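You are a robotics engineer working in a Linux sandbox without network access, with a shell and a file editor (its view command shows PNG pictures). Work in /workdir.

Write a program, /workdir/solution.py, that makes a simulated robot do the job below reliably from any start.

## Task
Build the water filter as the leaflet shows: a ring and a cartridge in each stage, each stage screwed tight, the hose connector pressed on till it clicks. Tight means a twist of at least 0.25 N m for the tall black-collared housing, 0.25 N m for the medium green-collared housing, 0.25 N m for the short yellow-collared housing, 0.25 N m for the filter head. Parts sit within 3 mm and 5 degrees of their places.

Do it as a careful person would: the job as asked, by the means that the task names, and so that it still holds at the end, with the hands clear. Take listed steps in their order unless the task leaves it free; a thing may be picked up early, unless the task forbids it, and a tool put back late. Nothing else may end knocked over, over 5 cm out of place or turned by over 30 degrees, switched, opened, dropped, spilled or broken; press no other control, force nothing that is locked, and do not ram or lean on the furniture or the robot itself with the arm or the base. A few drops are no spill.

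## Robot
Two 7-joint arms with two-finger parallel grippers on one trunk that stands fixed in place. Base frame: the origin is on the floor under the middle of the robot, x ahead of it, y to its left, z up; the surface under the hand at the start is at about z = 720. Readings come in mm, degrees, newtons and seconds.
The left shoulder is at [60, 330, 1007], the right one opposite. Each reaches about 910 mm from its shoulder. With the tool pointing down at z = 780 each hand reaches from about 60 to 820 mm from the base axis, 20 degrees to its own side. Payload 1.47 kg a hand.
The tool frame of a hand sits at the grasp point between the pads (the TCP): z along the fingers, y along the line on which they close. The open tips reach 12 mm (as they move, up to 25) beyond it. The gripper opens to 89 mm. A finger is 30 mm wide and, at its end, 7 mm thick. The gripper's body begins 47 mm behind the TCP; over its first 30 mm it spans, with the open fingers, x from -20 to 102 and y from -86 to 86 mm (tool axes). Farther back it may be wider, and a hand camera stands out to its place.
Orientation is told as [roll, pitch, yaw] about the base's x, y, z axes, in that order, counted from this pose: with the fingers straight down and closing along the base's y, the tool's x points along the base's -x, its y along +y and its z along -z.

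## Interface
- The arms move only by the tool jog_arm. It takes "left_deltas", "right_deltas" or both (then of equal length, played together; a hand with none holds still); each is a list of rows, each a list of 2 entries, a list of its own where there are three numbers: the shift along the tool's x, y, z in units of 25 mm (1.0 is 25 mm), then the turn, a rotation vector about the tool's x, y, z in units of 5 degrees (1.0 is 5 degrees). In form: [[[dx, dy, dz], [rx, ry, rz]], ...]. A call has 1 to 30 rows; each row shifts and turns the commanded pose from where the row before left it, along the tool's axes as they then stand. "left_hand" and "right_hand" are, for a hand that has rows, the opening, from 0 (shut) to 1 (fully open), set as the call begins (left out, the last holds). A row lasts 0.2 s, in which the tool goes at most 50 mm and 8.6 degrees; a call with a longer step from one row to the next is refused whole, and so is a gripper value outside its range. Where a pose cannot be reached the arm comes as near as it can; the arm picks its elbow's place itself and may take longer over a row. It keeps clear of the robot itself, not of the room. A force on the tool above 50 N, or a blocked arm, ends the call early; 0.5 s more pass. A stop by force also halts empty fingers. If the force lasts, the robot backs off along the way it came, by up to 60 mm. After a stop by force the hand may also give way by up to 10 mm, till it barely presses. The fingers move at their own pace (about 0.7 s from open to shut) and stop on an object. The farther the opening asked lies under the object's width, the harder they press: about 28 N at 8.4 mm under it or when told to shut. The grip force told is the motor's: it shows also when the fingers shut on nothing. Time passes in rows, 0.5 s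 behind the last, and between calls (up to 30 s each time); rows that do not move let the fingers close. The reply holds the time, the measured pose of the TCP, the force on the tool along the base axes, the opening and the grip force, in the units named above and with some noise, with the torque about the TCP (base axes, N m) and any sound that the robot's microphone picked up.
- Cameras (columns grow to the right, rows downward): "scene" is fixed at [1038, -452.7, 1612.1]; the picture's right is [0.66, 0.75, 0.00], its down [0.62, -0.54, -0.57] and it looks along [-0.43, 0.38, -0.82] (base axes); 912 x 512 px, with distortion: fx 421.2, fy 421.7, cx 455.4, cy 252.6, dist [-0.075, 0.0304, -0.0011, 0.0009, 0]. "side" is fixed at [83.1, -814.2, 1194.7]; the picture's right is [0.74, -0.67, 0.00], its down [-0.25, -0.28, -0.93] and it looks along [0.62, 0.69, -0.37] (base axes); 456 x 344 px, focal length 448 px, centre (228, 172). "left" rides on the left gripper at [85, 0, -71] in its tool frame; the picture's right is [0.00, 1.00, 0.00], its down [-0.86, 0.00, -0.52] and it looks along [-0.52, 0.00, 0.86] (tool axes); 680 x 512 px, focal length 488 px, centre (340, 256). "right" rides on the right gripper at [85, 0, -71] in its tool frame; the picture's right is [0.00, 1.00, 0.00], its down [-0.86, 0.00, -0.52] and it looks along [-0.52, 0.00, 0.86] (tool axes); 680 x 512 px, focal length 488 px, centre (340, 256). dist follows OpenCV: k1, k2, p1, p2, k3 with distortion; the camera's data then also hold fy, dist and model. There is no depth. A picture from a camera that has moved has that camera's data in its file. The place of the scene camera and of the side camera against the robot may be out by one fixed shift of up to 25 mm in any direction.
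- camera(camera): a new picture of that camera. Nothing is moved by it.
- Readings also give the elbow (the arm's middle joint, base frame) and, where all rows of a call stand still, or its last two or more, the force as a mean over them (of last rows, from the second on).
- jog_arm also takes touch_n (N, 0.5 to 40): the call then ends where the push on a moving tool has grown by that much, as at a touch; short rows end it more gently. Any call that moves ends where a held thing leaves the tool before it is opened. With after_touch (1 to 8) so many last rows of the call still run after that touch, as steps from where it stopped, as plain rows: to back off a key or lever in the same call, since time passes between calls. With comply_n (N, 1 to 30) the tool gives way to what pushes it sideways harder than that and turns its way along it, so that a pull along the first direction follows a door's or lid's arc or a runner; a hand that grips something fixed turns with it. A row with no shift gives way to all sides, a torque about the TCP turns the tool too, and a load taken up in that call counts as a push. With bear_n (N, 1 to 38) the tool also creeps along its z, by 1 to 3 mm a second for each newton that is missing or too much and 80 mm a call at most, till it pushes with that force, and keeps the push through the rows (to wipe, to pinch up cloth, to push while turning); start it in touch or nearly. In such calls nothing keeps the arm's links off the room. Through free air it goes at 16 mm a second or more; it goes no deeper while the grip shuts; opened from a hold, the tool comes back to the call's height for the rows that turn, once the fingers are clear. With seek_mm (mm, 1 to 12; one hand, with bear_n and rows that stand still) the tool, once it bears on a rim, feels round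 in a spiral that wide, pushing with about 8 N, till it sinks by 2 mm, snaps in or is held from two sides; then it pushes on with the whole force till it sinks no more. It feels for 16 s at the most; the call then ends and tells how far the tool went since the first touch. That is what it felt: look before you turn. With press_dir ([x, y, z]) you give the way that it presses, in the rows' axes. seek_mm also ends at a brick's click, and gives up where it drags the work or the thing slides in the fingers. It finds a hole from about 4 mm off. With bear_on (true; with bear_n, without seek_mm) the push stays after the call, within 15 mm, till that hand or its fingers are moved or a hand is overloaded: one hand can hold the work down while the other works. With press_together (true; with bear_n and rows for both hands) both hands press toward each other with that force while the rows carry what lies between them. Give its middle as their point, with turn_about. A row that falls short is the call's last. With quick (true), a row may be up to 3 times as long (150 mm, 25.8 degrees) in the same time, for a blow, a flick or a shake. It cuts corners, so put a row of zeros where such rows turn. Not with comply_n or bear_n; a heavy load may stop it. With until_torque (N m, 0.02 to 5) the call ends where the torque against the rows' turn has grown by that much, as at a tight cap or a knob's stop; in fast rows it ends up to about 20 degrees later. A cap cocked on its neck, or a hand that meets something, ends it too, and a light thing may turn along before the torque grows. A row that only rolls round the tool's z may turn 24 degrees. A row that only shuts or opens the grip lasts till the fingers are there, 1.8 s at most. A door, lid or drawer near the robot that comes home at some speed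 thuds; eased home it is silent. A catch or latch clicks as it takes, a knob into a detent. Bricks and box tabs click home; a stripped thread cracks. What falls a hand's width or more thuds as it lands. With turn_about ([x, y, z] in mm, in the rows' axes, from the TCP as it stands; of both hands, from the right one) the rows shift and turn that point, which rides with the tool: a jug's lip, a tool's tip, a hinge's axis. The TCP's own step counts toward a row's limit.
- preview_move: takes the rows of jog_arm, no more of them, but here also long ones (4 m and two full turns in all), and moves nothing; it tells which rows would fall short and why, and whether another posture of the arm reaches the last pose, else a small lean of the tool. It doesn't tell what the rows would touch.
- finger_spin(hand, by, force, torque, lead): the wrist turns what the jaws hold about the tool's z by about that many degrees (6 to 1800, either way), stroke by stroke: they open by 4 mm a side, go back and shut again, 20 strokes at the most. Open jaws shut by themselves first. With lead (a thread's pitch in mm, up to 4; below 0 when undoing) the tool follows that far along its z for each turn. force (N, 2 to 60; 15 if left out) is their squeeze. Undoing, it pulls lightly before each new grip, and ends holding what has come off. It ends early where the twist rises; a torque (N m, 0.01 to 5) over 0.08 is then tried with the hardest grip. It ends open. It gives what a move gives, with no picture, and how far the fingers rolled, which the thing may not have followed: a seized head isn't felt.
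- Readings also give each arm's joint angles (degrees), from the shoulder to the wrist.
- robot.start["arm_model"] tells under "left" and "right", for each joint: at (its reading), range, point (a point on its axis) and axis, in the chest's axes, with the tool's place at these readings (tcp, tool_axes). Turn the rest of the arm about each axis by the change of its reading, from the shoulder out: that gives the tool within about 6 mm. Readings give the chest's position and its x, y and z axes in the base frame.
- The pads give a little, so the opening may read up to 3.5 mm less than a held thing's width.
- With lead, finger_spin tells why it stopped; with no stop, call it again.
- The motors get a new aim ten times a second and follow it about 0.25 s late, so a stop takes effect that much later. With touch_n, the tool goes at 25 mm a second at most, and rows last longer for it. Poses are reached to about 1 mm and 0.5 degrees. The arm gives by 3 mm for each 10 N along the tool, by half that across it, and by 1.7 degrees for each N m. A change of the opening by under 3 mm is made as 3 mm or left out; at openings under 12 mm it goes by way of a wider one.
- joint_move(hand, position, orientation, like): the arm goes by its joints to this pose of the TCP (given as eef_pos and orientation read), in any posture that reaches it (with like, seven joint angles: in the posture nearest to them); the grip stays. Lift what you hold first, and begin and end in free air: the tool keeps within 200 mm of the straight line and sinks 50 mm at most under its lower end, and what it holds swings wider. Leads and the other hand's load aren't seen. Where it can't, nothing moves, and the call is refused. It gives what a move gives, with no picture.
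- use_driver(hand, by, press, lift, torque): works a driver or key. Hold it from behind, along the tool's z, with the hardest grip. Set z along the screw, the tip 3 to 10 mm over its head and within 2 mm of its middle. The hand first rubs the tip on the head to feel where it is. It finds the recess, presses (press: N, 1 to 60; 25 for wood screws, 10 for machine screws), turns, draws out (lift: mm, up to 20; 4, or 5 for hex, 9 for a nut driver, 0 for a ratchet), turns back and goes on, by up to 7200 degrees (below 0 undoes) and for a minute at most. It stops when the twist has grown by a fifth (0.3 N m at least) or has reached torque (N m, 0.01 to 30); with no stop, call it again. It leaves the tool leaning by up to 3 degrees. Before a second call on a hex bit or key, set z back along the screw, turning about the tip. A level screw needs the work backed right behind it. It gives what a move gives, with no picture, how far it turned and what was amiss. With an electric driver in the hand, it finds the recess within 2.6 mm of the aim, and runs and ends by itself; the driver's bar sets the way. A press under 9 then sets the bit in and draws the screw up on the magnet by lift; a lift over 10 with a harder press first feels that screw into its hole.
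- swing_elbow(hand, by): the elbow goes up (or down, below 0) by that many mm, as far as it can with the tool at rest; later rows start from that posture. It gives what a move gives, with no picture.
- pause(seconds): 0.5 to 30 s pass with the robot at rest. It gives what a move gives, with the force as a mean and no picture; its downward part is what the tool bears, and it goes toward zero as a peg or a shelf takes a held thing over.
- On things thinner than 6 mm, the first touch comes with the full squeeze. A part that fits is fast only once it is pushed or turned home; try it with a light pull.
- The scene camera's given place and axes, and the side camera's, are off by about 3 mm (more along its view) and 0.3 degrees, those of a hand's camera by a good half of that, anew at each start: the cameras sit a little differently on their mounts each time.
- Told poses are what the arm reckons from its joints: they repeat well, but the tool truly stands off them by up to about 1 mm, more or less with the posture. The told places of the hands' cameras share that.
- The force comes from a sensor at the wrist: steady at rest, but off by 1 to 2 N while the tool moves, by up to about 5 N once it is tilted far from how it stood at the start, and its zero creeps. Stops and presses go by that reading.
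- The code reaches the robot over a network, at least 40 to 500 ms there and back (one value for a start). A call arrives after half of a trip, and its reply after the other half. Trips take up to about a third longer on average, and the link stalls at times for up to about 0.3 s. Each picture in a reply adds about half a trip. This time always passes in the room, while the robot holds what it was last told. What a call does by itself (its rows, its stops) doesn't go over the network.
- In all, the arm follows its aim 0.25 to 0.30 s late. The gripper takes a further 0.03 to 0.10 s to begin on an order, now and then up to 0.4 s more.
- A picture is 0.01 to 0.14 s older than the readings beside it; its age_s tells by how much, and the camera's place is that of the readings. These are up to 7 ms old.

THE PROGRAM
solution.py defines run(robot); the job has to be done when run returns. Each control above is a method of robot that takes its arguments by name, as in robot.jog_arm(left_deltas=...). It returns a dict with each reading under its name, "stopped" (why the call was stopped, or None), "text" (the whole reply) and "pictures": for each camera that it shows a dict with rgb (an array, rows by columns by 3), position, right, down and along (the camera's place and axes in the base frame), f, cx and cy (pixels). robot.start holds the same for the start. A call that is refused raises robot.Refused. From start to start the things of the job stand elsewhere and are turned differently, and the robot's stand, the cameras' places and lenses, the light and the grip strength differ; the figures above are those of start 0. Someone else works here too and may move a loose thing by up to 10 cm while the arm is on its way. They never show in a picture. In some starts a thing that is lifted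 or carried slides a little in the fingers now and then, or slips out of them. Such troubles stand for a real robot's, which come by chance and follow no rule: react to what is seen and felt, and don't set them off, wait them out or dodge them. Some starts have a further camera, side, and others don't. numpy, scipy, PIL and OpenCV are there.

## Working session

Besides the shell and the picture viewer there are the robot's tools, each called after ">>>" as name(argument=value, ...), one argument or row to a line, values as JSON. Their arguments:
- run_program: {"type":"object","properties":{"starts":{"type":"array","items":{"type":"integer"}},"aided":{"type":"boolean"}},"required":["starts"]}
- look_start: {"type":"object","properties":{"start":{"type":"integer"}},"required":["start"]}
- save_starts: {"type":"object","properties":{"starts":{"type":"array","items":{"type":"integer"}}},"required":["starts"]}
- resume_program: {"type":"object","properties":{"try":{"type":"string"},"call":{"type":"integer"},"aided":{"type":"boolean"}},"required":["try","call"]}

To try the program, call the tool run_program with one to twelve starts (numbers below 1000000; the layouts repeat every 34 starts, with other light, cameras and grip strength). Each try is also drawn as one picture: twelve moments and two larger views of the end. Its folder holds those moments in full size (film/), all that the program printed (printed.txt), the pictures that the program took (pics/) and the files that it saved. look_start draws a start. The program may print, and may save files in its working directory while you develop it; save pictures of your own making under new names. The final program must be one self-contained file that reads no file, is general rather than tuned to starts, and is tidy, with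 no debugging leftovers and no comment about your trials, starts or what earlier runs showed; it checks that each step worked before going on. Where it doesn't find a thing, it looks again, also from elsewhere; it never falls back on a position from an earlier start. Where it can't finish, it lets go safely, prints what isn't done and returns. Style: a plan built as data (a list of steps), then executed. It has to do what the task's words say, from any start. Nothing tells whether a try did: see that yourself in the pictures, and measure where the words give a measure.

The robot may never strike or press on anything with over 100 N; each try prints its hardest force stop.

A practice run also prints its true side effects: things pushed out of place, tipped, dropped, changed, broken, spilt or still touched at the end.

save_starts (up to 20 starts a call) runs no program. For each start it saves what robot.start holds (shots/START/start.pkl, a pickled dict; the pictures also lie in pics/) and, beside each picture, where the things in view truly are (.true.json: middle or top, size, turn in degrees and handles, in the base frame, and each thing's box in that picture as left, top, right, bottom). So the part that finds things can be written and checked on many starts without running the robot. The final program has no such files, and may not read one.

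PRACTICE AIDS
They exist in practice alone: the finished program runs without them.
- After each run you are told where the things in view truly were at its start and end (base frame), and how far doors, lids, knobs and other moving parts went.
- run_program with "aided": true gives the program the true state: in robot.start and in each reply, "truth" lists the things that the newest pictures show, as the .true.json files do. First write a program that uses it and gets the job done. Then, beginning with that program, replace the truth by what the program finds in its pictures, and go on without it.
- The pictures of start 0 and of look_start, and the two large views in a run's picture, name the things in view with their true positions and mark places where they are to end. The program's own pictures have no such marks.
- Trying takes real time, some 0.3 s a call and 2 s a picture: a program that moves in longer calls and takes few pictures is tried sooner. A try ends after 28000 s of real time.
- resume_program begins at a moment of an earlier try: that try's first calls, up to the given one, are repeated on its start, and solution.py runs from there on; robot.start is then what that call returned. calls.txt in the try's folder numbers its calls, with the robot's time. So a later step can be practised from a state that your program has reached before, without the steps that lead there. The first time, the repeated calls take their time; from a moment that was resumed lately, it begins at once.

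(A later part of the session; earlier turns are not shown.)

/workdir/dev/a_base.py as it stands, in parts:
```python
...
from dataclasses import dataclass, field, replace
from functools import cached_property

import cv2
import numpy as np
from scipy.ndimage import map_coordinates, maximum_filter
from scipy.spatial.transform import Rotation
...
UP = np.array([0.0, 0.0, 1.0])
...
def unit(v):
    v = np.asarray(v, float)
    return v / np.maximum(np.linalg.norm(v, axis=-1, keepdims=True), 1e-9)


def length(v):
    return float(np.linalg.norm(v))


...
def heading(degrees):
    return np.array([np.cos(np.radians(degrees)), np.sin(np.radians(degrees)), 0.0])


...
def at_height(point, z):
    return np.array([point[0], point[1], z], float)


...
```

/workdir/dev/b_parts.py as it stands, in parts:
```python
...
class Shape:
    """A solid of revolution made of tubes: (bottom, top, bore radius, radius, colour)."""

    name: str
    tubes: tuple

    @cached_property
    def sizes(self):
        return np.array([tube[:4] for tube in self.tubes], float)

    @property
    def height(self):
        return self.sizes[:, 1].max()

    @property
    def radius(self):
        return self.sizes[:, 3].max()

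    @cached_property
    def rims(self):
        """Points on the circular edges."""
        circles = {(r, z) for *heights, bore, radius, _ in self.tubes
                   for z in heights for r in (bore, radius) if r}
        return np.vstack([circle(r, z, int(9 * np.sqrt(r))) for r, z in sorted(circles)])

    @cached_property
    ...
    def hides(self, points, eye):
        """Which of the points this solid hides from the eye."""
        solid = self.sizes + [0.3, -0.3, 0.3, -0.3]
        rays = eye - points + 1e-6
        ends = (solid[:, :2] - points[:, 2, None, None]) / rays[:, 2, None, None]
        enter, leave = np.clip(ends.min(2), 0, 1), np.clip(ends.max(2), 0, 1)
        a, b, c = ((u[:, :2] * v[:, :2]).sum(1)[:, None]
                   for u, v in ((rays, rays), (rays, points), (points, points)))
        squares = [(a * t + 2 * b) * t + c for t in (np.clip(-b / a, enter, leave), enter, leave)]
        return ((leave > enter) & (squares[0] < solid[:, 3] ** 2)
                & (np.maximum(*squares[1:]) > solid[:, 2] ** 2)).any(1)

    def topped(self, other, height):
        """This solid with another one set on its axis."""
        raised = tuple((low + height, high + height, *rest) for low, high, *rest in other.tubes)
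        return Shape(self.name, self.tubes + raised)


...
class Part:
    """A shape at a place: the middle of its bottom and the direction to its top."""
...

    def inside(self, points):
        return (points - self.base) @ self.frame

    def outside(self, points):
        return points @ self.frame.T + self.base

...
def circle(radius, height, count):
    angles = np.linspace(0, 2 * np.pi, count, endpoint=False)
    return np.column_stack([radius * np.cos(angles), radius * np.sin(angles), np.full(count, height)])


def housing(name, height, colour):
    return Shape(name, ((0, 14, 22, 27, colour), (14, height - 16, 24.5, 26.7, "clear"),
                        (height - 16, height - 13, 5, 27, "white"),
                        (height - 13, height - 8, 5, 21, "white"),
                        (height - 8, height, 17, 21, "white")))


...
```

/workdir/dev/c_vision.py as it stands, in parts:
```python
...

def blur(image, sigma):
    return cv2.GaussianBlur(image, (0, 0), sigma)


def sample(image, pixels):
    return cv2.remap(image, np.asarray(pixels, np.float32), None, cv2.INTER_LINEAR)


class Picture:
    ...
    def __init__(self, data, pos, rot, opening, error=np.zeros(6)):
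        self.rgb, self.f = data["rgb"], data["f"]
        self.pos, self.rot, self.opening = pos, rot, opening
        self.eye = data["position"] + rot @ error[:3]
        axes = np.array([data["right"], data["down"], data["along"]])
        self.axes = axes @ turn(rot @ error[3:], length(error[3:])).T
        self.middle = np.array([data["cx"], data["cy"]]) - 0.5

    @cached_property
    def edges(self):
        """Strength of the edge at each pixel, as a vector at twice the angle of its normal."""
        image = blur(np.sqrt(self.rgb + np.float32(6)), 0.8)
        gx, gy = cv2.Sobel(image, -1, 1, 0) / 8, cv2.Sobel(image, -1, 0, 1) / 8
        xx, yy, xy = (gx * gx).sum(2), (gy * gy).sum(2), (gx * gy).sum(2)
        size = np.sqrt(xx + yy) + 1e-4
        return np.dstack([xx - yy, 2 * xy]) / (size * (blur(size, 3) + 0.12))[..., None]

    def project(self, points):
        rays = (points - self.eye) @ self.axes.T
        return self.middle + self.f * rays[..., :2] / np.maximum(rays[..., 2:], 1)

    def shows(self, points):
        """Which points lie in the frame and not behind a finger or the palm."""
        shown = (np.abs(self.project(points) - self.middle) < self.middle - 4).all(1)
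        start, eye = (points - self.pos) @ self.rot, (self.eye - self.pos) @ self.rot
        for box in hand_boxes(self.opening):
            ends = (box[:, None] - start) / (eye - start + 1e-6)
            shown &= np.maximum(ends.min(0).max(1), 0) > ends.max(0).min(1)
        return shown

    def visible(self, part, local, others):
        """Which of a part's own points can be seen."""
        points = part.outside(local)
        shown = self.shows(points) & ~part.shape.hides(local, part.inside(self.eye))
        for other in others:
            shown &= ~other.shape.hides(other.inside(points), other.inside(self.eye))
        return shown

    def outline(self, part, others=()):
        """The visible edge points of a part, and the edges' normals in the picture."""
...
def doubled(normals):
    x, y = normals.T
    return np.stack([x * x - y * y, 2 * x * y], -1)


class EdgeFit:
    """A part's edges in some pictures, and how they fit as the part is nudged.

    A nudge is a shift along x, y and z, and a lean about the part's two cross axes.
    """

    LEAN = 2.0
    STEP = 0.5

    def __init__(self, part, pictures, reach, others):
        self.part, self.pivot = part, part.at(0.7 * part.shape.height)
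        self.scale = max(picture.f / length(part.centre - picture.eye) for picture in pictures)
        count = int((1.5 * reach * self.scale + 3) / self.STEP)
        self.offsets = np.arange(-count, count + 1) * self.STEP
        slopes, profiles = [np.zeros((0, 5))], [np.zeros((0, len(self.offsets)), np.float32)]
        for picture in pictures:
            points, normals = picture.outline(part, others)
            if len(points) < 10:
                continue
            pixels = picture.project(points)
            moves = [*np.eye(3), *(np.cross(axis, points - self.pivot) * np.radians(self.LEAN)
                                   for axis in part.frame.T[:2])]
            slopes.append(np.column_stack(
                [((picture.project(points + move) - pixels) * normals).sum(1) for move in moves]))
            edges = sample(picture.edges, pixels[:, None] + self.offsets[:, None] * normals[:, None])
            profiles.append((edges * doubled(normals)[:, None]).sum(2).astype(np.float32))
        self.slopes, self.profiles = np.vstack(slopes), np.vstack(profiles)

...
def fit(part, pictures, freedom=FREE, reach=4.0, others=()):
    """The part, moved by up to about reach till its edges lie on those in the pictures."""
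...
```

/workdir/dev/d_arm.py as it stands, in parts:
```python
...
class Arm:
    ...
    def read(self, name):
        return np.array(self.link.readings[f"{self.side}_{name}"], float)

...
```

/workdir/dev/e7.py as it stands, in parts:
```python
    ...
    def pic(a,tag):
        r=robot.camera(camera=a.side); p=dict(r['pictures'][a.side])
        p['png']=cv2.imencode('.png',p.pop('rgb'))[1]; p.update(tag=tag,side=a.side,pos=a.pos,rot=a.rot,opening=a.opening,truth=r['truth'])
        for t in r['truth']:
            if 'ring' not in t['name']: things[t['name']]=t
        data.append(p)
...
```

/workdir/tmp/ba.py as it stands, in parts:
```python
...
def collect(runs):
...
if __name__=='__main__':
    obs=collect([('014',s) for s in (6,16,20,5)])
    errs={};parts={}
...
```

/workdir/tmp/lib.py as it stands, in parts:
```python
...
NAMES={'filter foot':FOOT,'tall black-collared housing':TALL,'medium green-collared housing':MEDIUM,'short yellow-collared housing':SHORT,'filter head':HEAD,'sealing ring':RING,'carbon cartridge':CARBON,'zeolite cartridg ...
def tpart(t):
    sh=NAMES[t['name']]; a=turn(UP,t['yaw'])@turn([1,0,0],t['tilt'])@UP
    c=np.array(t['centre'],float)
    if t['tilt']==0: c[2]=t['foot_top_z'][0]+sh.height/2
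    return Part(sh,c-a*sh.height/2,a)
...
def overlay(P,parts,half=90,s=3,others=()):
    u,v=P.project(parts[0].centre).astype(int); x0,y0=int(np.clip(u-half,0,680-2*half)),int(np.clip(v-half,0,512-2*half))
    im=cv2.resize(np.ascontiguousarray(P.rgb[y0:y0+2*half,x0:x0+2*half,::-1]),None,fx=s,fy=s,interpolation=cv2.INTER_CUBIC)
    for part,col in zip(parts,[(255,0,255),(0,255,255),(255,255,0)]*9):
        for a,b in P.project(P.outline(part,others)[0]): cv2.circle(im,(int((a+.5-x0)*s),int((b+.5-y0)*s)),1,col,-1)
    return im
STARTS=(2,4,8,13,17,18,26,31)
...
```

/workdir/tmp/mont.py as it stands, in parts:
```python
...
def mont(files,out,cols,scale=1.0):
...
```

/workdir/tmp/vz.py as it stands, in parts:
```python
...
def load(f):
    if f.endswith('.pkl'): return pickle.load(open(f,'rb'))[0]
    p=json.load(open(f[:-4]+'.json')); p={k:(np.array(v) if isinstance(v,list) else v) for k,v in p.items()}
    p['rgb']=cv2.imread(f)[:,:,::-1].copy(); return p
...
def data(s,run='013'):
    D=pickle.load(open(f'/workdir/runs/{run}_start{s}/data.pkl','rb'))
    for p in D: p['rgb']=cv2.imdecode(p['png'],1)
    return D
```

```bash
cd /workdir; python3 - <<'E'
import re
s=open('dev/b_parts.py').read()
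s=s.replace('''    """A solid of revolution made of tubes: (bottom, top, bore radius, radius, colour)."""

    name: str
    tubes: tuple
''','''    """A solid of revolution: tubes (bottom, top, bore, radius, colour) and edges (radius, height)."""

    name: str
    tubes: tuple
    edges: tuple
''')
s=s.replace('''        circles = {(r, z) for *heights, bore, radius, _ in self.tubes
                   for z in heights for r in (bore, radius) if r}
        return np.vstack([circle(r, z, int(9 * np.sqrt(r))) for r, z in sorted(circles)])
''','''        return np.vstack([circle(r, z, int(9 * np.sqrt(r))) for r, z in self.edges])
''')
s=s.replace('''        raised = tuple((low + height, high + height, *rest) for low, high, *rest in other.tubes)
        return Shape(self.name, self.tubes + raised)
''','''        tubes = tuple((low + height, high + height, *rest) for low, high, *rest in other.tubes)
        edges = tuple((r, z + height) for r, z in other.edges)
        return Shape(self.name, self.tubes + tubes, self.edges + edges)
''')
s=s.replace("solid = self.sizes + [0.3, -0.3, 0.3, -0.3]","solid = self.sizes + [0.6, -0.6, 0.6, -0.6]")
s=s[:s.index('def housing')]+'''def neck(top):
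    """The tubes and edges of a threaded neck with its socket."""
    return (((top - 13, top - 8, 4.6, 21, "white"), (top - 8, top, 16.6, 21, "white")),
            ((17.3, top), (20, top), (21, top - 2), (16.4, top - 1.2), (16.4, top - 8),
             (4.6, top - 8), (21, top - 13), (27.2, top - 13)))


def housing(name, height, colour):
    tubes, edges = neck(height)
    return Shape(name, ((0, 14, 21.3, 27, colour), (14, height - 16.5, 24, 26.8, "clear"),
                        (height - 16.5, height - 13, 4.6, 27.2, "white"), *tubes),
                 ((21.3, 0), (27, 0), (26.8, 14), (27.2, height - 16.5), *edges))


def cartridge(name, height, colour):
    return Shape(name, ((0, 3.5, 4.7, 16, "white"), (3.5, height - 3.5, 4.7, 15.7, colour),
                        (height - 3.5, height, 4.7, 16, "white")),
                 tuple((r, z) for r, inset in ((4.7, 0), (15.6, 0.3), (16, 3.5))
                       for z in (inset, height - inset)))


FOOT = Shape("foot", ((14, 18, 0, 34, "white"), (24, 52, 0, 27.2, "white"), *neck(65)[0]),
             ((34, 14), (34, 18), (27.2, 24), *neck(65)[1]))
TALL = housing("tall housing", 67, "black")
MEDIUM = housing("medium housing", 59, "green")
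SHORT = housing("short housing", 51, "yellow")
CARBON = cartridge("carbon cartridge", 48, "black")
ZEOLITE = cartridge("zeolite cartridge", 40, "moss")
FELT = cartridge("felt cartridge", 32, "ochre")
MESH = cartridge("mesh cartridge", 20, "steel")
RING = Shape("ring", ((0, 4, 21.8, 27.5, "red"),), ((22, 0.7), (27.3, 0.7), (22, 3.3), (27.3, 3.3)))
HEAD = Shape("head", ((0, 14, 21.3, 27, "blue"), (14, 24, 0, 26.6, "blue"), (28, 46, 4, 7.6, "blue")),
             ((21.3, 0), (27, 0), (26.6, 24), (7.6, 28.5), (7.6, 44.3), (4, 46)))
CONNECTOR = Shape("connector", ((0, 20, 8, 13.8, "orange"), (20, 33, 0, 12.2, "grey"),
                                (33, 46, 4.5, 7, "grey")),
                  ((8, 0), (13.8, 0), (13.8, 20), (12.2, 32), (7, 34), (7, 46), (4.5, 46)))


'''
open('dev/b_parts.py','w').write(s)
s=open('dev/c_vision.py').read()
s=s.replace('''self.eye = data["position"] + rot @ error[:3]''','''self.eye = pos + rot @ (CAMERA_MOUNT + error[:3])''')
s=s.replace('''def blur(''','''CAMERA_MOUNT = np.array([85.0, 0.0, -71.0])


def blur(''',1).replace("vision\n\n\nCAMERA","vision\n\nCAMERA")
open('dev/c_vision.py','w').write(s)
s=open('tmp/ba.py').read()
s=s.replace("[.17]*3","[.3]*3")
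s=s[:s.index("    ims=[]")]+'''    from collections import defaultdict
    R=defaultdict(list)
    for o in obs:
        if o['score']<.45: continue
        P=pic(o['p'],errs[o['cam']]); T=parts[o['key']]; sh=T.shape
        fam='housing' if 'housing' in sh.name else 'cart' if 'cartridge' in sh.name else sh.name
        for k,(r,z) in enumerate(sh.edges):
            loc=circle(r,z,48); vis=P.visible(T,loc,()); loc=loc[vis]
            if len(loc)<3: continue
            X=T.outside(loc); rad=unit((X-T.base)*[1,1,0]); u=P.project(X)
            nn=unit(P.project(X+np.cross(UP,rad))-u)[:,::-1]*[1,-1]
            off=np.arange(-3,3.1,.25); pr=(sample(P.edges,u[:,None]+off[:,None]*nn[:,None])*doubled(nn)[:,None]).sum(2)
            R[fam,k,r].append(np.column_stack([((P.project(X+rad)-u)*nn).sum(1),((P.project(X+UP)-u)*nn).sum(1),off[pr.argmax(1)],pr.max(1),pr[:,12],np.full(len(u),z-(sh.height if z>16 else 0))]))
    for k,v in R.items():
        v=np.vstack(v); g=(abs(v[:,2])<2.9)&(v[:,3]>.6); w=v[g]
        if len(w)<10: print(k,'few'); continue
        x=least_squares(lambda x:np.r_[w[:,:2]@x-w[:,2],x],np.zeros(2),loss='cauchy',f_scale=.6).x
        print(k,'z',v[0,5],'n',len(v),'good %.2f'%g.mean(),'resp %.2f'%v[:,4].mean(),'dr,dz',x)
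'''
s=s.replace("obs=collect([('014',s) for s in (6,16,20,5)])","obs=collect([('014',s) for s in (6,16,20,5)]+[('013',s) for s in STARTS])")
open('tmp/ba.py','w').write(s)
E
time python3 tmp/ba.py
```

```text
('013', 2, 'left') [ 2.52  1.31 -3.72  0.19 -0.59  0.18] rms 0.12 med 0.07 16 16
('013', 2, 'right') [-1.09 -0.48  1.75 -0.53  0.29  0.  ] rms 0.18 med 0.11 36 36
('013', 4, 'left') [-1.43 -0.02  1.69 -0.16 -0.04 -0.  ] rms 0.05 med 0.04 13 13
('013', 4, 'right') [ 0.81  0.13 -1.2   0.39 -0.27  0.07] rms 0.11 med 0.07 36 36
('013', 8, 'left') [ 0.11  2.04 -2.29  0.13 -0.18  0.16] rms 0.09 med 0.04 14 14
('013', 8, 'right') [ 1.21 -0.1  -1.2   0.07 -0.08  0.08] rms 0.13 med 0.08 35 35
('013', 13, 'left') [ 0.13  0.5  -0.7   0.13 -0.02 -0.12] rms 0.05 med 0.04 14 14
('013', 13, 'right') [-0.58 -0.51  1.1  -0.22  0.47 -0.17] rms 0.16 med 0.08 32 32
('013', 17, 'left') [ 0.09  0.28 -0.31 -0.06 -0.06  0.04] rms 0.07 med 0.05 11 11
('013', 17, 'right') [ 0.56  0.05 -0.59 -0.24  0.34 -0.1 ] rms 0.15 med 0.08 29 29
('013', 18, 'left') [-0.48  0.21  0.27 -0.19  0.04  0.07] rms 0.04 med 0.03 14 14
('013', 18, 'right') [-1.43 -0.4   2.03 -0.19  0.19 -0.14] rms 0.14 med 0.09 38 38
('013', 26, 'left') [ 1.29 -0.44 -1.03  0.3  -0.52  0.47] rms 0.09 med 0.05 12 12
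('013', 26, 'right') [ 0.14  0.02 -0.09 -0.32  0.13  0.12] rms 0.11 med 0.08 36 36
('013', 31, 'left') [ 0.35 -0.03 -0.53  0.17 -0.04  0.02] rms 0.09 med 0.07 10 10
('013', 31, 'right') [ 0.4   0.13 -0.45  0.2  -0.37  0.12] rms 0.19 med 0.08 28 28
('014', 5, 'left') [-0.54  1.36 -0.53 -0.16  0.01 -0.1 ] rms 0.09 med 0.06 12 12
('014', 5, 'right') [-1.66  1.21  0.64  0.06 -0.1  -0.07] rms 0.15 med 0.10 26 26
('014', 6, 'left') [ 0.71  0.1  -0.83  0.13 -0.05  0.14] rms 0.11 med 0.09 26 26
('014', 6, 'right') [-1.05 -0.02  0.65  0.03  0.16  0.31] rms 0.13 med 0.09 42 42
('014', 16, 'left') [ 0.38 -0.84  0.54 -0.13  0.16 -0.15] rms 0.09 med 0.07 17 17
('014', 16, 'right') [ 0.87  0.91 -2.17  0.16 -0.05  0.23] rms 0.23 med 0.11 31 31
('014', 20, 'left') [ 1.33  0.29 -2.25  0.29 -0.23  0.49] rms 0.12 med 0.08 13 13
('014', 20, 'right') [-0.76 -0.55  2.29 -0.46  0.08 -0.5 ] rms 0.24 med 0.11 32 32
('housing', 1, 27) z 0.0 n 2554 good 0.85 resp 0.84 dr,dz [-0.08  0.2 ]
('housing', 2, 26.8) z 14.0 n 2581 good 0.95 resp 1.20 dr,dz [-0.13  0.11]
('housing', 3, 27.2) z -16.5 n 2805 good 0.87 resp 0.95 dr,dz [ 0.36 -0.17]
('housing', 4, 17.3) z 0.0 n 5275 good 0.72 resp 1.06 dr,dz [0.06 0.18]
('housing', 5, 20) z 0.0 n 5188 good 0.89 resp 1.10 dr,dz [0.3  0.29]
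('housing', 6, 21) z -2.0 n 3345 good 0.80 resp 0.83 dr,dz [ 0.2  -0.02]
('housing', 7, 16.4) z -1.2000000000000028 n 4866 good 0.90 resp 1.29 dr,dz [0.16 0.13]
('housing', 8, 16.4) z -8.0 n 2553 good 0.77 resp 1.03 dr,dz [0.14 0.04]
('housing', 9, 4.6) z -8.0 n 4436 good 1.00 resp 2.05 dr,dz [0.19 0.18]
('housing', 10, 21) z -13.0 n 2758 good 0.79 resp 0.90 dr,dz [0.26 0.14]
('housing', 11, 27.2) z -13.0 n 3930 good 0.93 resp 1.33 dr,dz [0.39 0.17]
('housing', 0, 21.3) z 0.0 n 119 good 0.33 resp -0.07 dr,dz [ 0.02 -1.17]
('head', 1, 27) z 0.0 n 784 good 0.79 resp 0.81 dr,dz [0.2  0.24]
('head', 2, 26.6) z -22.0 n 1541 good 0.99 resp 1.66 dr,dz [0.01 0.13]
('head', 3, 7.6) z -17.5 n 992 good 0.96 resp 1.35 dr,dz [0.31 0.43]
('head', 4, 7.6) z -1.7000000000000028 n 1242 good 0.82 resp 0.78 dr,dz [0.43 0.14]
('head', 5, 4) z 0.0 n 1632 good 1.00 resp 1.66 dr,dz [0.29 0.03]
('foot', 0, 34) z 14.0 n 584 good 0.70 resp 0.64 dr,dz [-0.15  0.19]
('foot', 1, 34) z -47.0 n 729 good 0.73 resp 0.86 dr,dz [-0.13  0.01]
('foot', 2, 27.2) z -41.0 n 556 good 0.68 resp 0.60 dr,dz [0.26 0.07]
('foot', 3, 17.3) z 0.0 n 1152 good 0.67 resp 1.06 dr,dz [0.1  0.24]
('foot', 4, 20) z 0.0 n 1152 good 0.89 resp 0.99 dr,dz [0.28 0.36]
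('foot', 5, 21) z -2.0 n 726 good 0.89 resp 0.93 dr,dz [ 0.19 -0.05]
('foot', 6, 16.4) z -1.2000000000000028 n 996 good 0.93 resp 1.33 dr,dz [0.26 0.02]
('foot', 9, 21) z -13.0 n 591 good 0.74 resp 0.89 dr,dz [ 0.21 -0.06]
('foot', 10, 27.2) z -13.0 n 867 good 0.81 resp 1.00 dr,dz [0.28 0.  ]
('foot', 7, 16.4) z -8.0 n 488 good 0.76 resp 1.03 dr,dz [0.05 0.32]
('ring', 0, 22) z 0.7 n 4889 good 0.78 resp 0.70 dr,dz [0.12 0.8 ]
('ring', 1, 27.3) z 0.7 n 3826 good 0.75 resp 0.71 dr,dz [-0.13  1.08]
('ring', 2, 22) z 3.3 n 7927 good 0.94 resp 1.21 dr,dz [ 0.04 -0.23]
('ring', 3, 27.3) z 3.3 n 7750 good 0.96 resp 1.23 dr,dz [-0.08 -0.36]
('cart', 1, 4.7) z 0.0 n 10414 good 0.99 resp 2.05 dr,dz [0.05 0.14]
('cart', 2, 15.6) z 0.3 n 5296 good 0.73 resp 0.67 dr,dz [-0.19  0.34]
('cart', 3, 15.6) z -0.29999999999999716 n 10178 good 0.93 resp 1.13 dr,dz [ 0.4 -0.6]
('cart', 4, 16) z 3.5 n 5812 good 0.77 resp 0.58 dr,dz [-0.44  0.66]
('cart', 5, 16) z -3.5 n 5853 good 0.83 resp 1.05 dr,dz [-0.04 -0.48]
('connector', 1, 13.8) z 0.0 n 331 good 0.95 resp 1.40 dr,dz [0.01 0.06]
('connector', 2, 13.8) z -26.0 n 382 good 0.74 resp 0.67 dr,dz [-0.49  0.44]
('connector', 3, 12.2) z -14.0 n 368 good 0.84 resp 1.19 dr,dz [ 0.3  -0.09]
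('connector', 4, 7) z -12.0 n 358 good 0.85 resp 1.12 dr,dz [-0.05 -0.  ]
('connector', 5, 7) z 0.0 n 576 good 0.80 resp 0.78 dr,dz [-0.22 -0.1 ]
('connector', 6, 4.5) z 0.0 n 576 good 0.86 resp 1.10 dr,dz [-0.08  0.18]
('foot', 8, 4.6) z -8.0 n 768 good 0.94 resp 1.62 dr,dz [0.27 0.16]
('cart', 0, 4.7) few
real	0m46.266s
user	0m52.115s
sys	0m4.186s
```

```bash
cd /workdir; python3 - <<'E'
s=open('dev/b_parts.py').read()
s=s[:s.index('def neck')]+'''def neck(top):
    """The tubes and edges of a threaded neck with its socket."""
    return (((top - 13, top - 8, 4.8, 21.2, "white"), (top - 8, top, 16.6, 21.2, "white")),
            ((17.4, top + 0.1), (20.2, top + 0.1), (21.2, top - 2), (16.6, top - 1.1),
             (16.6, top - 8), (4.8, top - 8), (21.2, top - 13), (27.5, top - 13)))


def housing(name, height, colour):
    tubes, edges = neck(height)
    return Shape(name, ((0, 14, 21.3, 27, colour), (14, height - 16.6, 24, 26.8, "clear"),
                        (height - 16.6, height - 13, 4.8, 27.5, "white"), *tubes),
                 ((21.3, 0), (27, 0), (26.7, 14), (27.5, height - 16.6), *edges))


def cartridge(name, height, colour):
    return Shape(name, ((0, 4, 4.8, 16, "white"), (4, height - 4, 4.8, 15.7, colour),
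                        (height - 4, height, 4.8, 16, "white")),
                 tuple((r, z) for r, inset in ((4.8, 0), (15.9, 0.9), (15.9, 4))
                       for z in (inset, height - inset)))


FOOT = Shape("foot", ((14, 18, 0, 34, "white"), (24, 52, 0, 27.5, "white"), *neck(65)[0]),
             ((34, 14), (34, 18), (27.5, 24), *neck(65)[1]))
TALL = housing("tall housing", 67, "black")
MEDIUM = housing("medium housing", 59, "green")
SHORT = housing("short housing", 51, "yellow")
CARBON = cartridge("carbon cartridge", 48, "black")
ZEOLITE = cartridge("zeolite cartridge", 40, "moss")
FELT = cartridge("felt cartridge", 32, "ochre")
MESH = cartridge("mesh cartridge", 20, "steel")
RING = Shape("ring", ((0, 4, 22, 27.3, "red"),), ((22, 1.2), (27.3, 1.2), (22, 3), (27.3, 3)))
HEAD = Shape("head", ((0, 14, 21.3, 27, "blue"), (14, 24, 0, 26.6, "blue"), (28, 46, 4.3, 8, "blue")),
             ((21.3, 0), (27, 0), (26.6, 24), (8, 29), (8, 44.4), (4.3, 46)))
CONNECTOR = Shape("connector", ((0, 20, 8, 13.7, "orange"), (20, 33, 0, 12.5, "grey"),
                                (33, 46, 4.5, 7, "grey")),
                  ((8, 0), (13.8, 0), (13.5, 20.2), (12.5, 32), (7, 34), (7, 46), (4.5, 46)))


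'''
open('dev/b_parts.py','w').write(s)
E
cat > tmp/a.py <<'E'
from ba import *
from collections import defaultdict
errs,bases=pickle.load(open('tmp/cal.pkl','rb'))
C=defaultdict(list)
for run,s in [('014',s) for s in (6,16,20,5)]+[('013',s) for s in STARTS]:
    for p in data(s,run):
        P=pic(p,errs[run,s,p['side']]); rgb=blur(P.rgb.astype(np.float32),1.2)
        small=rgb[::8,::8].reshape(-1,3); ref=np.percentile(small.max(1),90)
        for t in p['truth']:
            if t['name'] in NAMES and t['tilt']==0:
                T=tpart(t); k=[b for k,b in bases.items() if k[:4]==(run,s,t['name'],tuple(t['centre']))]
                if k: T=replace(T,base=k[0])
                pts,col=T.shape.skin; v=P.visible(T,pts,()); 
                if v.sum()<10: continue
                c=sample(rgb,P.project(T.outside(pts[v]))[None])[0]
                for m in set(col[v]):
                    x=c[col[v]==m]
                    if len(x)>2: C[m+('_h' if m=='black' and T.shape is TALL else '')].append(np.median(x,0)/ref)
            for nm,z in (('board',729),('tray',724)):
                if nm in t['name']:
                    X=at_height(t['centre'],z)+np.random.uniform(-90,90,(30,3))*[1,1,0]; X=X[P.shows(X)]
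                    if len(X)>8: C[nm].append(np.median(sample(rgb,P.project(X)[None])[0],0)/ref)
        X=np.random.uniform([430,-100,720],[490,300,720],(60,3)); X=X[P.shows(X)]
        if len(X)>8: C['table'].append(np.median(sample(rgb,P.project(X)[None])[0],0)/ref)
for m,x in sorted(C.items()):
    x=np.array(x,np.float32); h=cv2.cvtColor(x[None],cv2.COLOR_RGB2HSV)[0]; h[:,0]=(h[:,0]+40)%360-40
    print('%-8s'%m,len(x),'H',np.percentile(h[:,0],[3,15,50,85,97]).round(0),'S',np.percentile(h[:,1],[3,15,50,85,97]),'V',np.percentile(h[:,2],[3,15,50,85,97]))
E
python3 tmp/a.py
```

```text
black    161 H [ 19.  29.  37.  62. 205.] S [0.02 0.08 0.2  0.33 0.4 ] V [0.07 0.09 0.12 0.19 0.4 ]
black_h  61 H [ 61.  99. 107. 110. 113.] S [0.13 0.46 0.6  0.68 0.7 ] V [0.11 0.14 0.19 0.28 0.52]
blue     109 H [170. 198. 211. 219. 222.] S [0.46 0.56 0.64 0.7  0.72] V [0.25 0.34 0.47 0.63 0.85]
board    172 H [13. 21. 27. 31. 36.] S [0.38 0.43 0.5  0.55 0.61] V [0.38 0.48 0.63 0.74 0.79]
clear    331 H [ 58.  67. 102. 115. 124.] S [0.14 0.23 0.34 0.46 0.55] V [0.34 0.37 0.44 0.54 0.67]
green    147 H [103. 109. 116. 121. 125.] S [0.37 0.43 0.48 0.55 0.59] V [0.21 0.24 0.3  0.35 0.38]
grey     23 H [  3.  31.  45.  96. 131.] S [0.01 0.04 0.07 0.16 0.19] V [0.27 0.29 0.34 0.36 0.41]
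moss     157 H [ 41.  53.  66.  88. 102.] S [0.13 0.18 0.23 0.27 0.31] V [0.21 0.24 0.29 0.35 0.4 ]
ochre    129 H [35. 38. 42. 45. 48.] S [0.28 0.38 0.51 0.65 0.71] V [0.25 0.29 0.36 0.45 0.53]
orange   24 H [17. 19. 24. 26. 27.] S [0.66 0.68 0.72 0.79 0.9 ] V [0.35 0.37 0.43 0.49 0.5 ]
red      329 H [2. 3. 4. 6. 9.] S [0.67 0.7  0.72 0.75 0.76] V [0.52 0.76 0.86 0.93 0.98]
steel    58 H [33. 35. 39. 44. 59.] S [0.09 0.14 0.26 0.34 0.39] V [0.34 0.36 0.4  0.43 0.46]
table    59 H [38. 40. 46. 55. 85.] S [0.05 0.1  0.14 0.19 0.28] V [0.8  0.91 0.97 0.99 1.01]
tray     143 H [ 92. 101. 106. 111. 121.] S [0.35 0.43 0.54 0.61 0.64] V [0.39 0.47 0.6  0.75 0.81]
white    830 H [ 29.  44.  67. 125. 200.] S [0.01 0.02 0.04 0.1  0.16] V [0.58 0.72 0.96 1.13 1.2 ]
yellow   119 H [59. 63. 68. 75. 84.] S [0.6  0.66 0.74 0.8  0.85] V [0.24 0.29 0.34 0.41 0.47]
```

```bash
cd /workdir; python3 - <<'E'
s=open('dev/b_parts.py').read()
s=s.replace('''    def inside(self, points):''','''    @property
    def lowest(self):
        return self.outside(self.shape.rims)[:, 2].min() if self.tilt > 1 else self.base[2]

    def inside(self, points):''')
open('dev/b_parts.py','w').write(s)
s=open('dev/c_vision.py').read()
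s=s.replace('''CAMERA_MOUNT = np.array([85.0, 0.0, -71.0])
''','''CAMERA_MOUNT = np.array([85.0, 0.0, -71.0])
# Ranges of hue, saturation and brightness, the last as a share of the picture's bright level.
COLOURS = {
    "white": ((-60, 300), (0.0, 0.25), (0.4, 9.0)),
    "black": ((-60, 300), (0.0, 1.0), (0.0, 0.22)),
    "grey": ((-60, 300), (0.0, 0.33), (0.15, 0.8)),
    "steel": ((-60, 300), (0.0, 0.45), (0.22, 0.7)),
    "moss": ((48, 170), (0.05, 0.45), (0.15, 0.55)),
    "ochre": ((30, 58), (0.42, 1.0), (0.15, 0.8)),
    "yellow": ((35, 85), (0.55, 1.0), (0.15, 9.0)),
    "green": ((105, 170), (0.2, 1.0), (0.15, 0.8)),
    "blue": ((195, 245), (0.45, 1.0), (0.1, 9.0)),
    "orange": ((10, 32), (0.68, 1.0), (0.2, 9.0)),
    "red": ((-15, 11), (0.5, 1.0), (0.2, 9.0)),
}
''')
s=s.replace('''    def project(self, points):''','''    @cached_property
    def soft_edges(self):
        return blur(self.edges, 1.6)

    @cached_property
    def hsv(self):
        image = blur(self.rgb.astype(np.float32), 0.8)
        hsv = cv2.cvtColor(image / np.percentile(image[::8, ::8].max(2), 90), cv2.COLOR_RGB2HSV)
        hsv[..., 0] = (hsv[..., 0] + 60) % 360 - 60
        return hsv

    def coloured(self, points, colour):
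        """Which points show that colour."""
        low, high = np.transpose(COLOURS[colour])
        values = sample(self.hsv, np.round(self.project(points)).reshape(len(points), -1, 2))
        return ((values >= low) & (values <= high)).all(2)

    def project(self, points):''')
s=s.replace('''    LEAN = 2.0
    STEP''','''    STEP''').replace('''        self.scale = max(''','''        self.lean = np.degrees(2 / np.hypot(part.shape.height, part.shape.radius))
        self.scale = max(''').replace("self.LEAN","self.lean")
s+='''def appraise(part, pictures, others=()):
    """The part with its edge score lowered by how far its colours are wrong."""
    points, colours = part.shape.skin
    hits = {}
    for picture in pictures:
        shown = picture.visible(part, points, others)
        for colour in COLOURS.keys() & set(colours[shown]):
            hits.setdefault(colour, []).extend(
                picture.coloured(part.outside(points[shown & (colours == colour)]), colour).flat)
    shares = [(np.sum(hit) + 1) / (len(hit) + 2) for hit in hits.values()] or [0.0]
    return replace(part, score=part.score * (0.4 + 0.3 * (min(shares) + np.mean(shares))))


def sweep(shape, stances, pictures, area, count):
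    """The likeliest places of a shape in an area; a stance is an axis and the floor's height."""
    step, tile = 3.0, 24
    xs, ys = (np.arange(low, high + step * tile, step * tile) for low, high in area)
    offsets = np.stack(np.meshgrid(*[np.arange(tile) - tile // 2] * 2, [0], indexing="ij"), -1) * step
    offsets = offsets.reshape(-1, 1, 3).astype(np.float32)
    sums, counts = np.zeros((2, len(stances), len(xs), len(ys), tile * tile))
    parts = []
    for k, (axis, floor) in enumerate(stances):
        part = Part(shape, -axis * shape.height / 2, axis)
        parts.append(replace(part, base=part.base + UP * (floor - part.lowest)))
        for (i, x), (j, y), picture in product(enumerate(xs), enumerate(ys), pictures):
            here = replace(parts[k], base=parts[k].base + [x, y, 0])
            if np.abs(picture.project(here.centre) / picture.middle - 1).max() > 1.1:
                continue
            points, normals = picture.outline(here)
            if len(points) < 30:
                continue
            chosen = np.linspace(0, len(points) - 1, 70).astype(int)
            rays = (((points[chosen] - picture.eye) @ picture.axes.T).astype(np.float32)
                    + offsets @ picture.axes.T.astype(np.float32))
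            pixels = rays[..., :2] * (picture.f / rays[..., 2:]) + picture.middle.astype(np.float32)
            edges = sample(picture.soft_edges, pixels).reshape(len(offsets), -1)
            sums[k, i, j] += edges @ doubled(normals[chosen]).ravel() * len(points) / 70
            counts[k, i, j] += len(points)
    scores = (sums / (counts + 60)).reshape(len(stances), len(xs), len(ys), tile, tile)
    scores = scores.transpose(0, 1, 3, 2, 4).reshape(len(stances), len(xs) * tile, -1)
    best = scores.max(0)
    peaks = np.argwhere(best == maximum_filter(best, 5))
    for i, j in peaks[np.argsort(-best[tuple(peaks.T)])[:count]]:
        part = parts[scores[:, i, j].argmax()]
        shift = [xs[0] + (i - tile // 2) * step, ys[0] + (j - tile // 2) * step, 0]
        yield replace(part, base=part.base + shift, score=best[i, j])


'''
open('dev/c_vision.py','w').write(s)
s=open('dev/a_base.py').read()
s=s.replace("from functools import cached_property\n","from functools import cached_property\nfrom itertools import product\n").replace("map_coordinates, ","")
open('dev/a_base.py','w').write(s)
E
cat > tmp/a.py <<'E'
from lib import *
AREA=((470,900),(-440,500))
for run,s in [('014',20),('014',5),('013',13),('013',17)]:
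    D=[p for p in data(s,run) if p['tag']=='survey']; ps=[pic(p) for p in D]
    truth={(t['name'],tuple(t['centre'])):t for p in D for t in p['truth'] if t['name'] in NAMES}.values()
    for sh in NAMES.values():
        ts=[t for t in truth if NAMES[t['name']] is sh]; t0=time.time()
        st=[(UP,737 if sh is RING else 720 if sh is FOOT else 726)] if ts[0]['tilt']<50 else [(heading(h),725) for h in range(0,360,20)]
        cs=list(sweep(sh,st,ps,AREA,12)); t1=time.time(); out=''
        fs=[fit(c,ps,reach=6) for c in cs]; fa=[appraise(f,ps) for f in fs]
        for i in np.argsort([-f.score for f in fa])[:5 if sh is RING else 3]:
            d=min(length(fs[i].centre-t['centre']) for t in ts)
            out+=' | #%d %.2f %.2f %.2f d%.0f z%.0f'%(i,cs[i].score,fs[i].score,fa[i].score,d,fs[i].lowest)
        print(s,sh.name[:6],ts[0]['tilt'],'%.1f %.1f'%(t1-t0,time.time()-t1),out)
E
python3 tmp/a.py
```

```text
20 foot 0 0.8 0.7  | #2 0.56 1.03 0.86 d268 z721 | #1 0.56 0.82 0.81 d4 z716 | #0 0.65 0.94 0.73 d160 z729
20 tall h 90 12.9 0.5  | #1 0.37 0.90 0.57 d3 z722 | #0 0.39 0.75 0.42 d757 z724 | #10 0.27 0.55 0.31 d124 z726
20 medium 0 0.7 0.6  | #0 0.69 1.06 1.03 d3 z722 | #1 0.63 1.13 0.65 d142 z713 | #2 0.53 0.79 0.44 d155 z721
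20 short  0 0.7 0.6  | #0 0.72 1.17 0.94 d2 z722 | #1 0.70 1.03 0.57 d142 z729 | #2 0.56 0.76 0.42 d267 z725
20 head 0 0.6 0.3  | #0 0.56 1.10 0.95 d3 z722 | #1 0.47 0.77 0.31 d115 z735 | #2 0.38 0.56 0.23 d134 z738
20 ring 0 0.5 0.3  | #3 0.55 1.18 1.15 d5 z742 | #1 0.60 1.11 1.09 d6 z743 | #4 0.52 1.08 1.06 d6 z743 | #2 0.58 0.96 0.87 d5 z743 | #5 0.50 0.76 0.33 d399 z741
20 carbon 0 0.6 0.4  | #0 0.67 1.11 0.92 d5 z726 | #1 0.59 1.03 0.58 d65 z726 | #2 0.46 1.03 0.54 d137 z717
20 zeolit 0 0.5 0.3  | #0 0.62 0.98 0.81 d6 z724 | #1 0.55 1.13 0.60 d67 z724 | #2 0.50 1.04 0.57 d68 z731
20 felt c 0 0.5 0.3  | #2 0.49 1.11 0.86 d12 z718 | #0 0.63 1.15 0.72 d166 z722 | #4 0.39 0.97 0.58 d136 z737
20 mesh c 0 0.4 0.3  | #1 0.55 0.83 0.76 d4 z725 | #8 0.30 0.95 0.75 d100 z736 | #0 0.55 1.08 0.69 d161 z729
20 connec 98 8.1 0.2  | #4 0.30 0.67 0.37 d229 z736 | #0 0.33 0.55 0.30 d820 z709 | #6 0.30 0.61 0.25 d165 z735
5 foot 0 0.7 0.5  | #2 0.64 1.01 1.01 d2 z721 | #1 0.64 1.15 0.93 d276 z723 | #0 0.68 1.07 0.82 d163 z718
5 tall h 90 10.5 0.3  | #3 0.34 1.15 1.12 d290 z727 | #4 0.34 1.10 1.07 d279 z721 | #0 0.58 1.09 0.75 d2 z724
5 medium 0 0.5 0.4  | #0 0.78 1.26 1.20 d2 z724 | #1 0.70 1.28 0.72 d151 z715 | #2 0.58 0.91 0.51 d165 z727
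5 short  0 0.5 0.4  | #0 0.83 1.32 1.20 d2 z724 | #1 0.69 1.17 0.66 d154 z731 | #2 0.52 0.87 0.48 d277 z734
5 head 0 0.4 0.2  | #0 0.71 1.20 1.01 d2 z723 | #1 0.48 0.89 0.36 d111 z734 | #2 0.39 0.66 0.27 d100 z740
5 ring 0 0.4 0.2  | #2 0.63 1.06 1.05 d2 z739 | #0 0.64 1.05 1.04 d2 z739 | #4 0.63 1.05 1.04 d2 z739 | #1 0.63 1.03 1.01 d2 z739 | #3 0.63 0.84 0.35 d491 z737
5 carbon 0 0.4 0.2  | #0 0.67 1.46 1.24 d2 z731 | #1 0.56 1.20 0.68 d70 z722 | #2 0.51 1.23 0.68 d142 z714
5 zeolit 0 0.4 0.2  | #1 0.50 1.28 1.04 d1 z730 | #3 0.44 1.45 0.80 d70 z736 | #0 0.66 1.28 0.71 d71 z722
5 felt c 0 0.4 0.2  | #0 0.70 1.31 0.94 d2 z730 | #7 0.35 1.26 0.72 d70 z738 | #2 0.41 0.82 0.46 d141 z732
5 mesh c 26 0.4 0.2  | #0 0.53 1.13 1.05 d3 z722 | #1 0.47 1.40 0.96 d265 z739 | #2 0.45 0.80 0.57 d634 z739
5 connec 90 7.2 0.2  | #0 0.40 0.76 0.32 d639 z706 | #6 0.32 0.55 0.24 d591 z718 | #8 0.31 0.47 0.24 d630 z716
13 foot 0 0.4 0.2  | #2 0.57 0.83 0.76 d4 z723 | #0 0.61 0.93 0.68 d255 z712 | #1 0.58 0.90 0.61 d148 z717
13 tall h 90 6.9 0.2  | #1 0.45 1.13 0.97 d1 z722 | #5 0.34 0.96 0.90 d779 z725 | #11 0.31 0.74 0.33 d168 z716
13 medium 0 0.4 0.3  | #0 0.63 1.03 0.86 d1 z724 | #1 0.60 1.09 0.61 d135 z715 | #2 0.51 0.75 0.42 d148 z728
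13 short  0 0.4 0.3  | #0 0.66 1.24 1.07 d0 z724 | #1 0.47 0.95 0.53 d135 z732 | #2 0.41 0.65 0.36 d254 z732
13 head 0 0.3 0.2  | #0 0.69 1.16 0.91 d0 z724 | #2 0.39 0.65 0.26 d80 z721 | #1 0.40 0.54 0.22 d78 z724
13 ring 0 0.3 0.2  | #1 0.58 1.01 0.99 d2 z739 | #0 0.62 0.95 0.91 d2 z738 | #3 0.54 0.93 0.90 d2 z738 | #2 0.57 0.83 0.76 d2 z738 | #4 0.53 0.90 0.39 d491 z742
13 carbon 0 0.3 0.1  | #1 0.48 1.01 0.83 d3 z731 | #0 0.55 0.99 0.56 d72 z722 | #3 0.33 0.88 0.48 d143 z714
13 zeolit 0 0.3 0.1  | #1 0.48 1.04 0.81 d2 z730 | #6 0.29 0.99 0.54 d69 z737 | #3 0.34 0.98 0.54 d69 z737
13 felt c 0 0.3 0.1  | #0 0.49 0.99 0.86 d2 z730 | #3 0.34 1.01 0.67 d69 z738 | #7 0.32 0.76 0.43 d139 z734
13 mesh c 25 0.3 0.2  | #0 0.38 0.87 0.79 d11 z715 | #1 0.37 0.62 0.49 d603 z719 | #11 0.27 0.53 0.41 d20 z729
13 connec 90 6.5 0.2  | #8 0.30 0.72 0.40 d420 z706 | #1 0.38 0.76 0.35 d442 z718 | #6 0.31 0.78 0.33 d264 z719
17 foot 0 0.5 0.4  | #2 0.56 0.94 0.89 d4 z723 | #0 0.67 1.02 0.83 d268 z722 | #1 0.60 0.92 0.68 d153 z719
17 tall h 90 8.5 0.2  | #1 0.43 0.84 0.67 d4 z723 | #7 0.35 0.57 0.54 d803 z726 | #9 0.34 0.59 0.37 d205 z721
17 medium 0 0.4 0.3  | #1 0.72 1.10 1.06 d2 z725 | #0 0.72 1.16 0.71 d137 z715 | #2 0.53 0.87 0.48 d157 z728
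17 short  0 0.4 0.3  | #0 0.73 1.23 1.01 d2 z725 | #1 0.50 0.98 0.54 d141 z733 | #2 0.39 0.59 0.32 d274 z728
17 head 0 0.3 0.2  | #0 0.68 1.21 0.97 d2 z724 | #1 0.40 0.88 0.36 d114 z744 | #8 0.21 0.53 0.22 d612 z716
17 ring 0 0.3 0.2  | #0 0.67 1.09 1.06 d2 z737 | #1 0.66 1.07 1.05 d2 z736 | #2 0.61 0.94 0.90 d2 z736 | #3 0.60 0.89 0.81 d3 z740 | #4 0.45 0.96 0.42 d472 z744
17 carbon 0 0.3 0.2  | #1 0.47 1.25 1.05 d5 z733 | #0 0.56 1.07 0.67 d70 z724 | #5 0.32 1.01 0.56 d141 z715
17 zeolit 0 0.3 0.2  | #1 0.43 1.13 0.94 d3 z732 | #3 0.36 1.23 0.68 d70 z739 | #0 0.71 1.11 0.61 d71 z723
17 felt c 0 0.3 0.2  | #0 0.46 1.16 0.99 d3 z731 | #7 0.29 1.10 0.63 d71 z739 | #10 0.27 0.61 0.41 d149 z736
17 mesh c 24 0.3 0.2  | #2 0.34 1.02 0.96 d8 z716 | #1 0.35 0.83 0.54 d275 z740 | #4 0.32 0.80 0.47 d628 z742
17 connec 92 6.2 0.1  | #9 0.33 1.52 0.76 d233 z746 | #5 0.36 1.47 0.75 d229 z743 | #8 0.34 0.80 0.43 d172 z724
```

```bash
cd /workdir; cat > tmp/a.py <<'E'
from lib import *
AREA=((470,900),(-440,500)); ims=[]
for run,s,sh,ks in [('014',5,TALL,(3,4)),('013',13,TALL,(5,)),('013',17,CONNECTOR,(9,))]:
    D=[p for p in data(s,run) if p['tag']=='survey']; ps=[pic(p) for p in D]
    cs=list(sweep(sh,[(heading(h),725) for h in range(0,360,20)],ps,AREA,12))
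    for k in ks:
        f=fit(cs[k],ps,reach=6); ns=[len(p.outline(f)[0]) for p in ps]; print(f.centre,ns,f.score)
        ims.append(overlay(ps[np.argmax(ns)],[f],half=100,s=2))
P=pic(data(5,'014')[1]); im=P.rgb[:,:,::-1].copy()
u=np.stack(np.meshgrid(np.arange(0,680,3),np.arange(300,512,3)),-1).reshape(-1,2); X=P.eye+300*np.c_[(u-P.middle)/P.f,np.ones(len(u))]@P.axes
for a,b in u[~P.shows(X)]: im[b,a]=(0,255,0)
mont([np.hstack(ims),im[280:]],'tmp/m.png',1)
E
python3 tmp/a.py
```

```text
[543.8  190.13 758.47] [0, 281, 282, 0, 0, 0] 1.1493631601333618
[544.65 202.14 752.99] [0, 281, 283, 0, 0, 0] 1.0964820384979248
[ 868.41 -370.12  752.87] [0, 0, 46, 0] 0.9566338658332825
[ 820.56 -426.33  759.6 ] [0, 0, 87, 0] 1.5214598178863525
```

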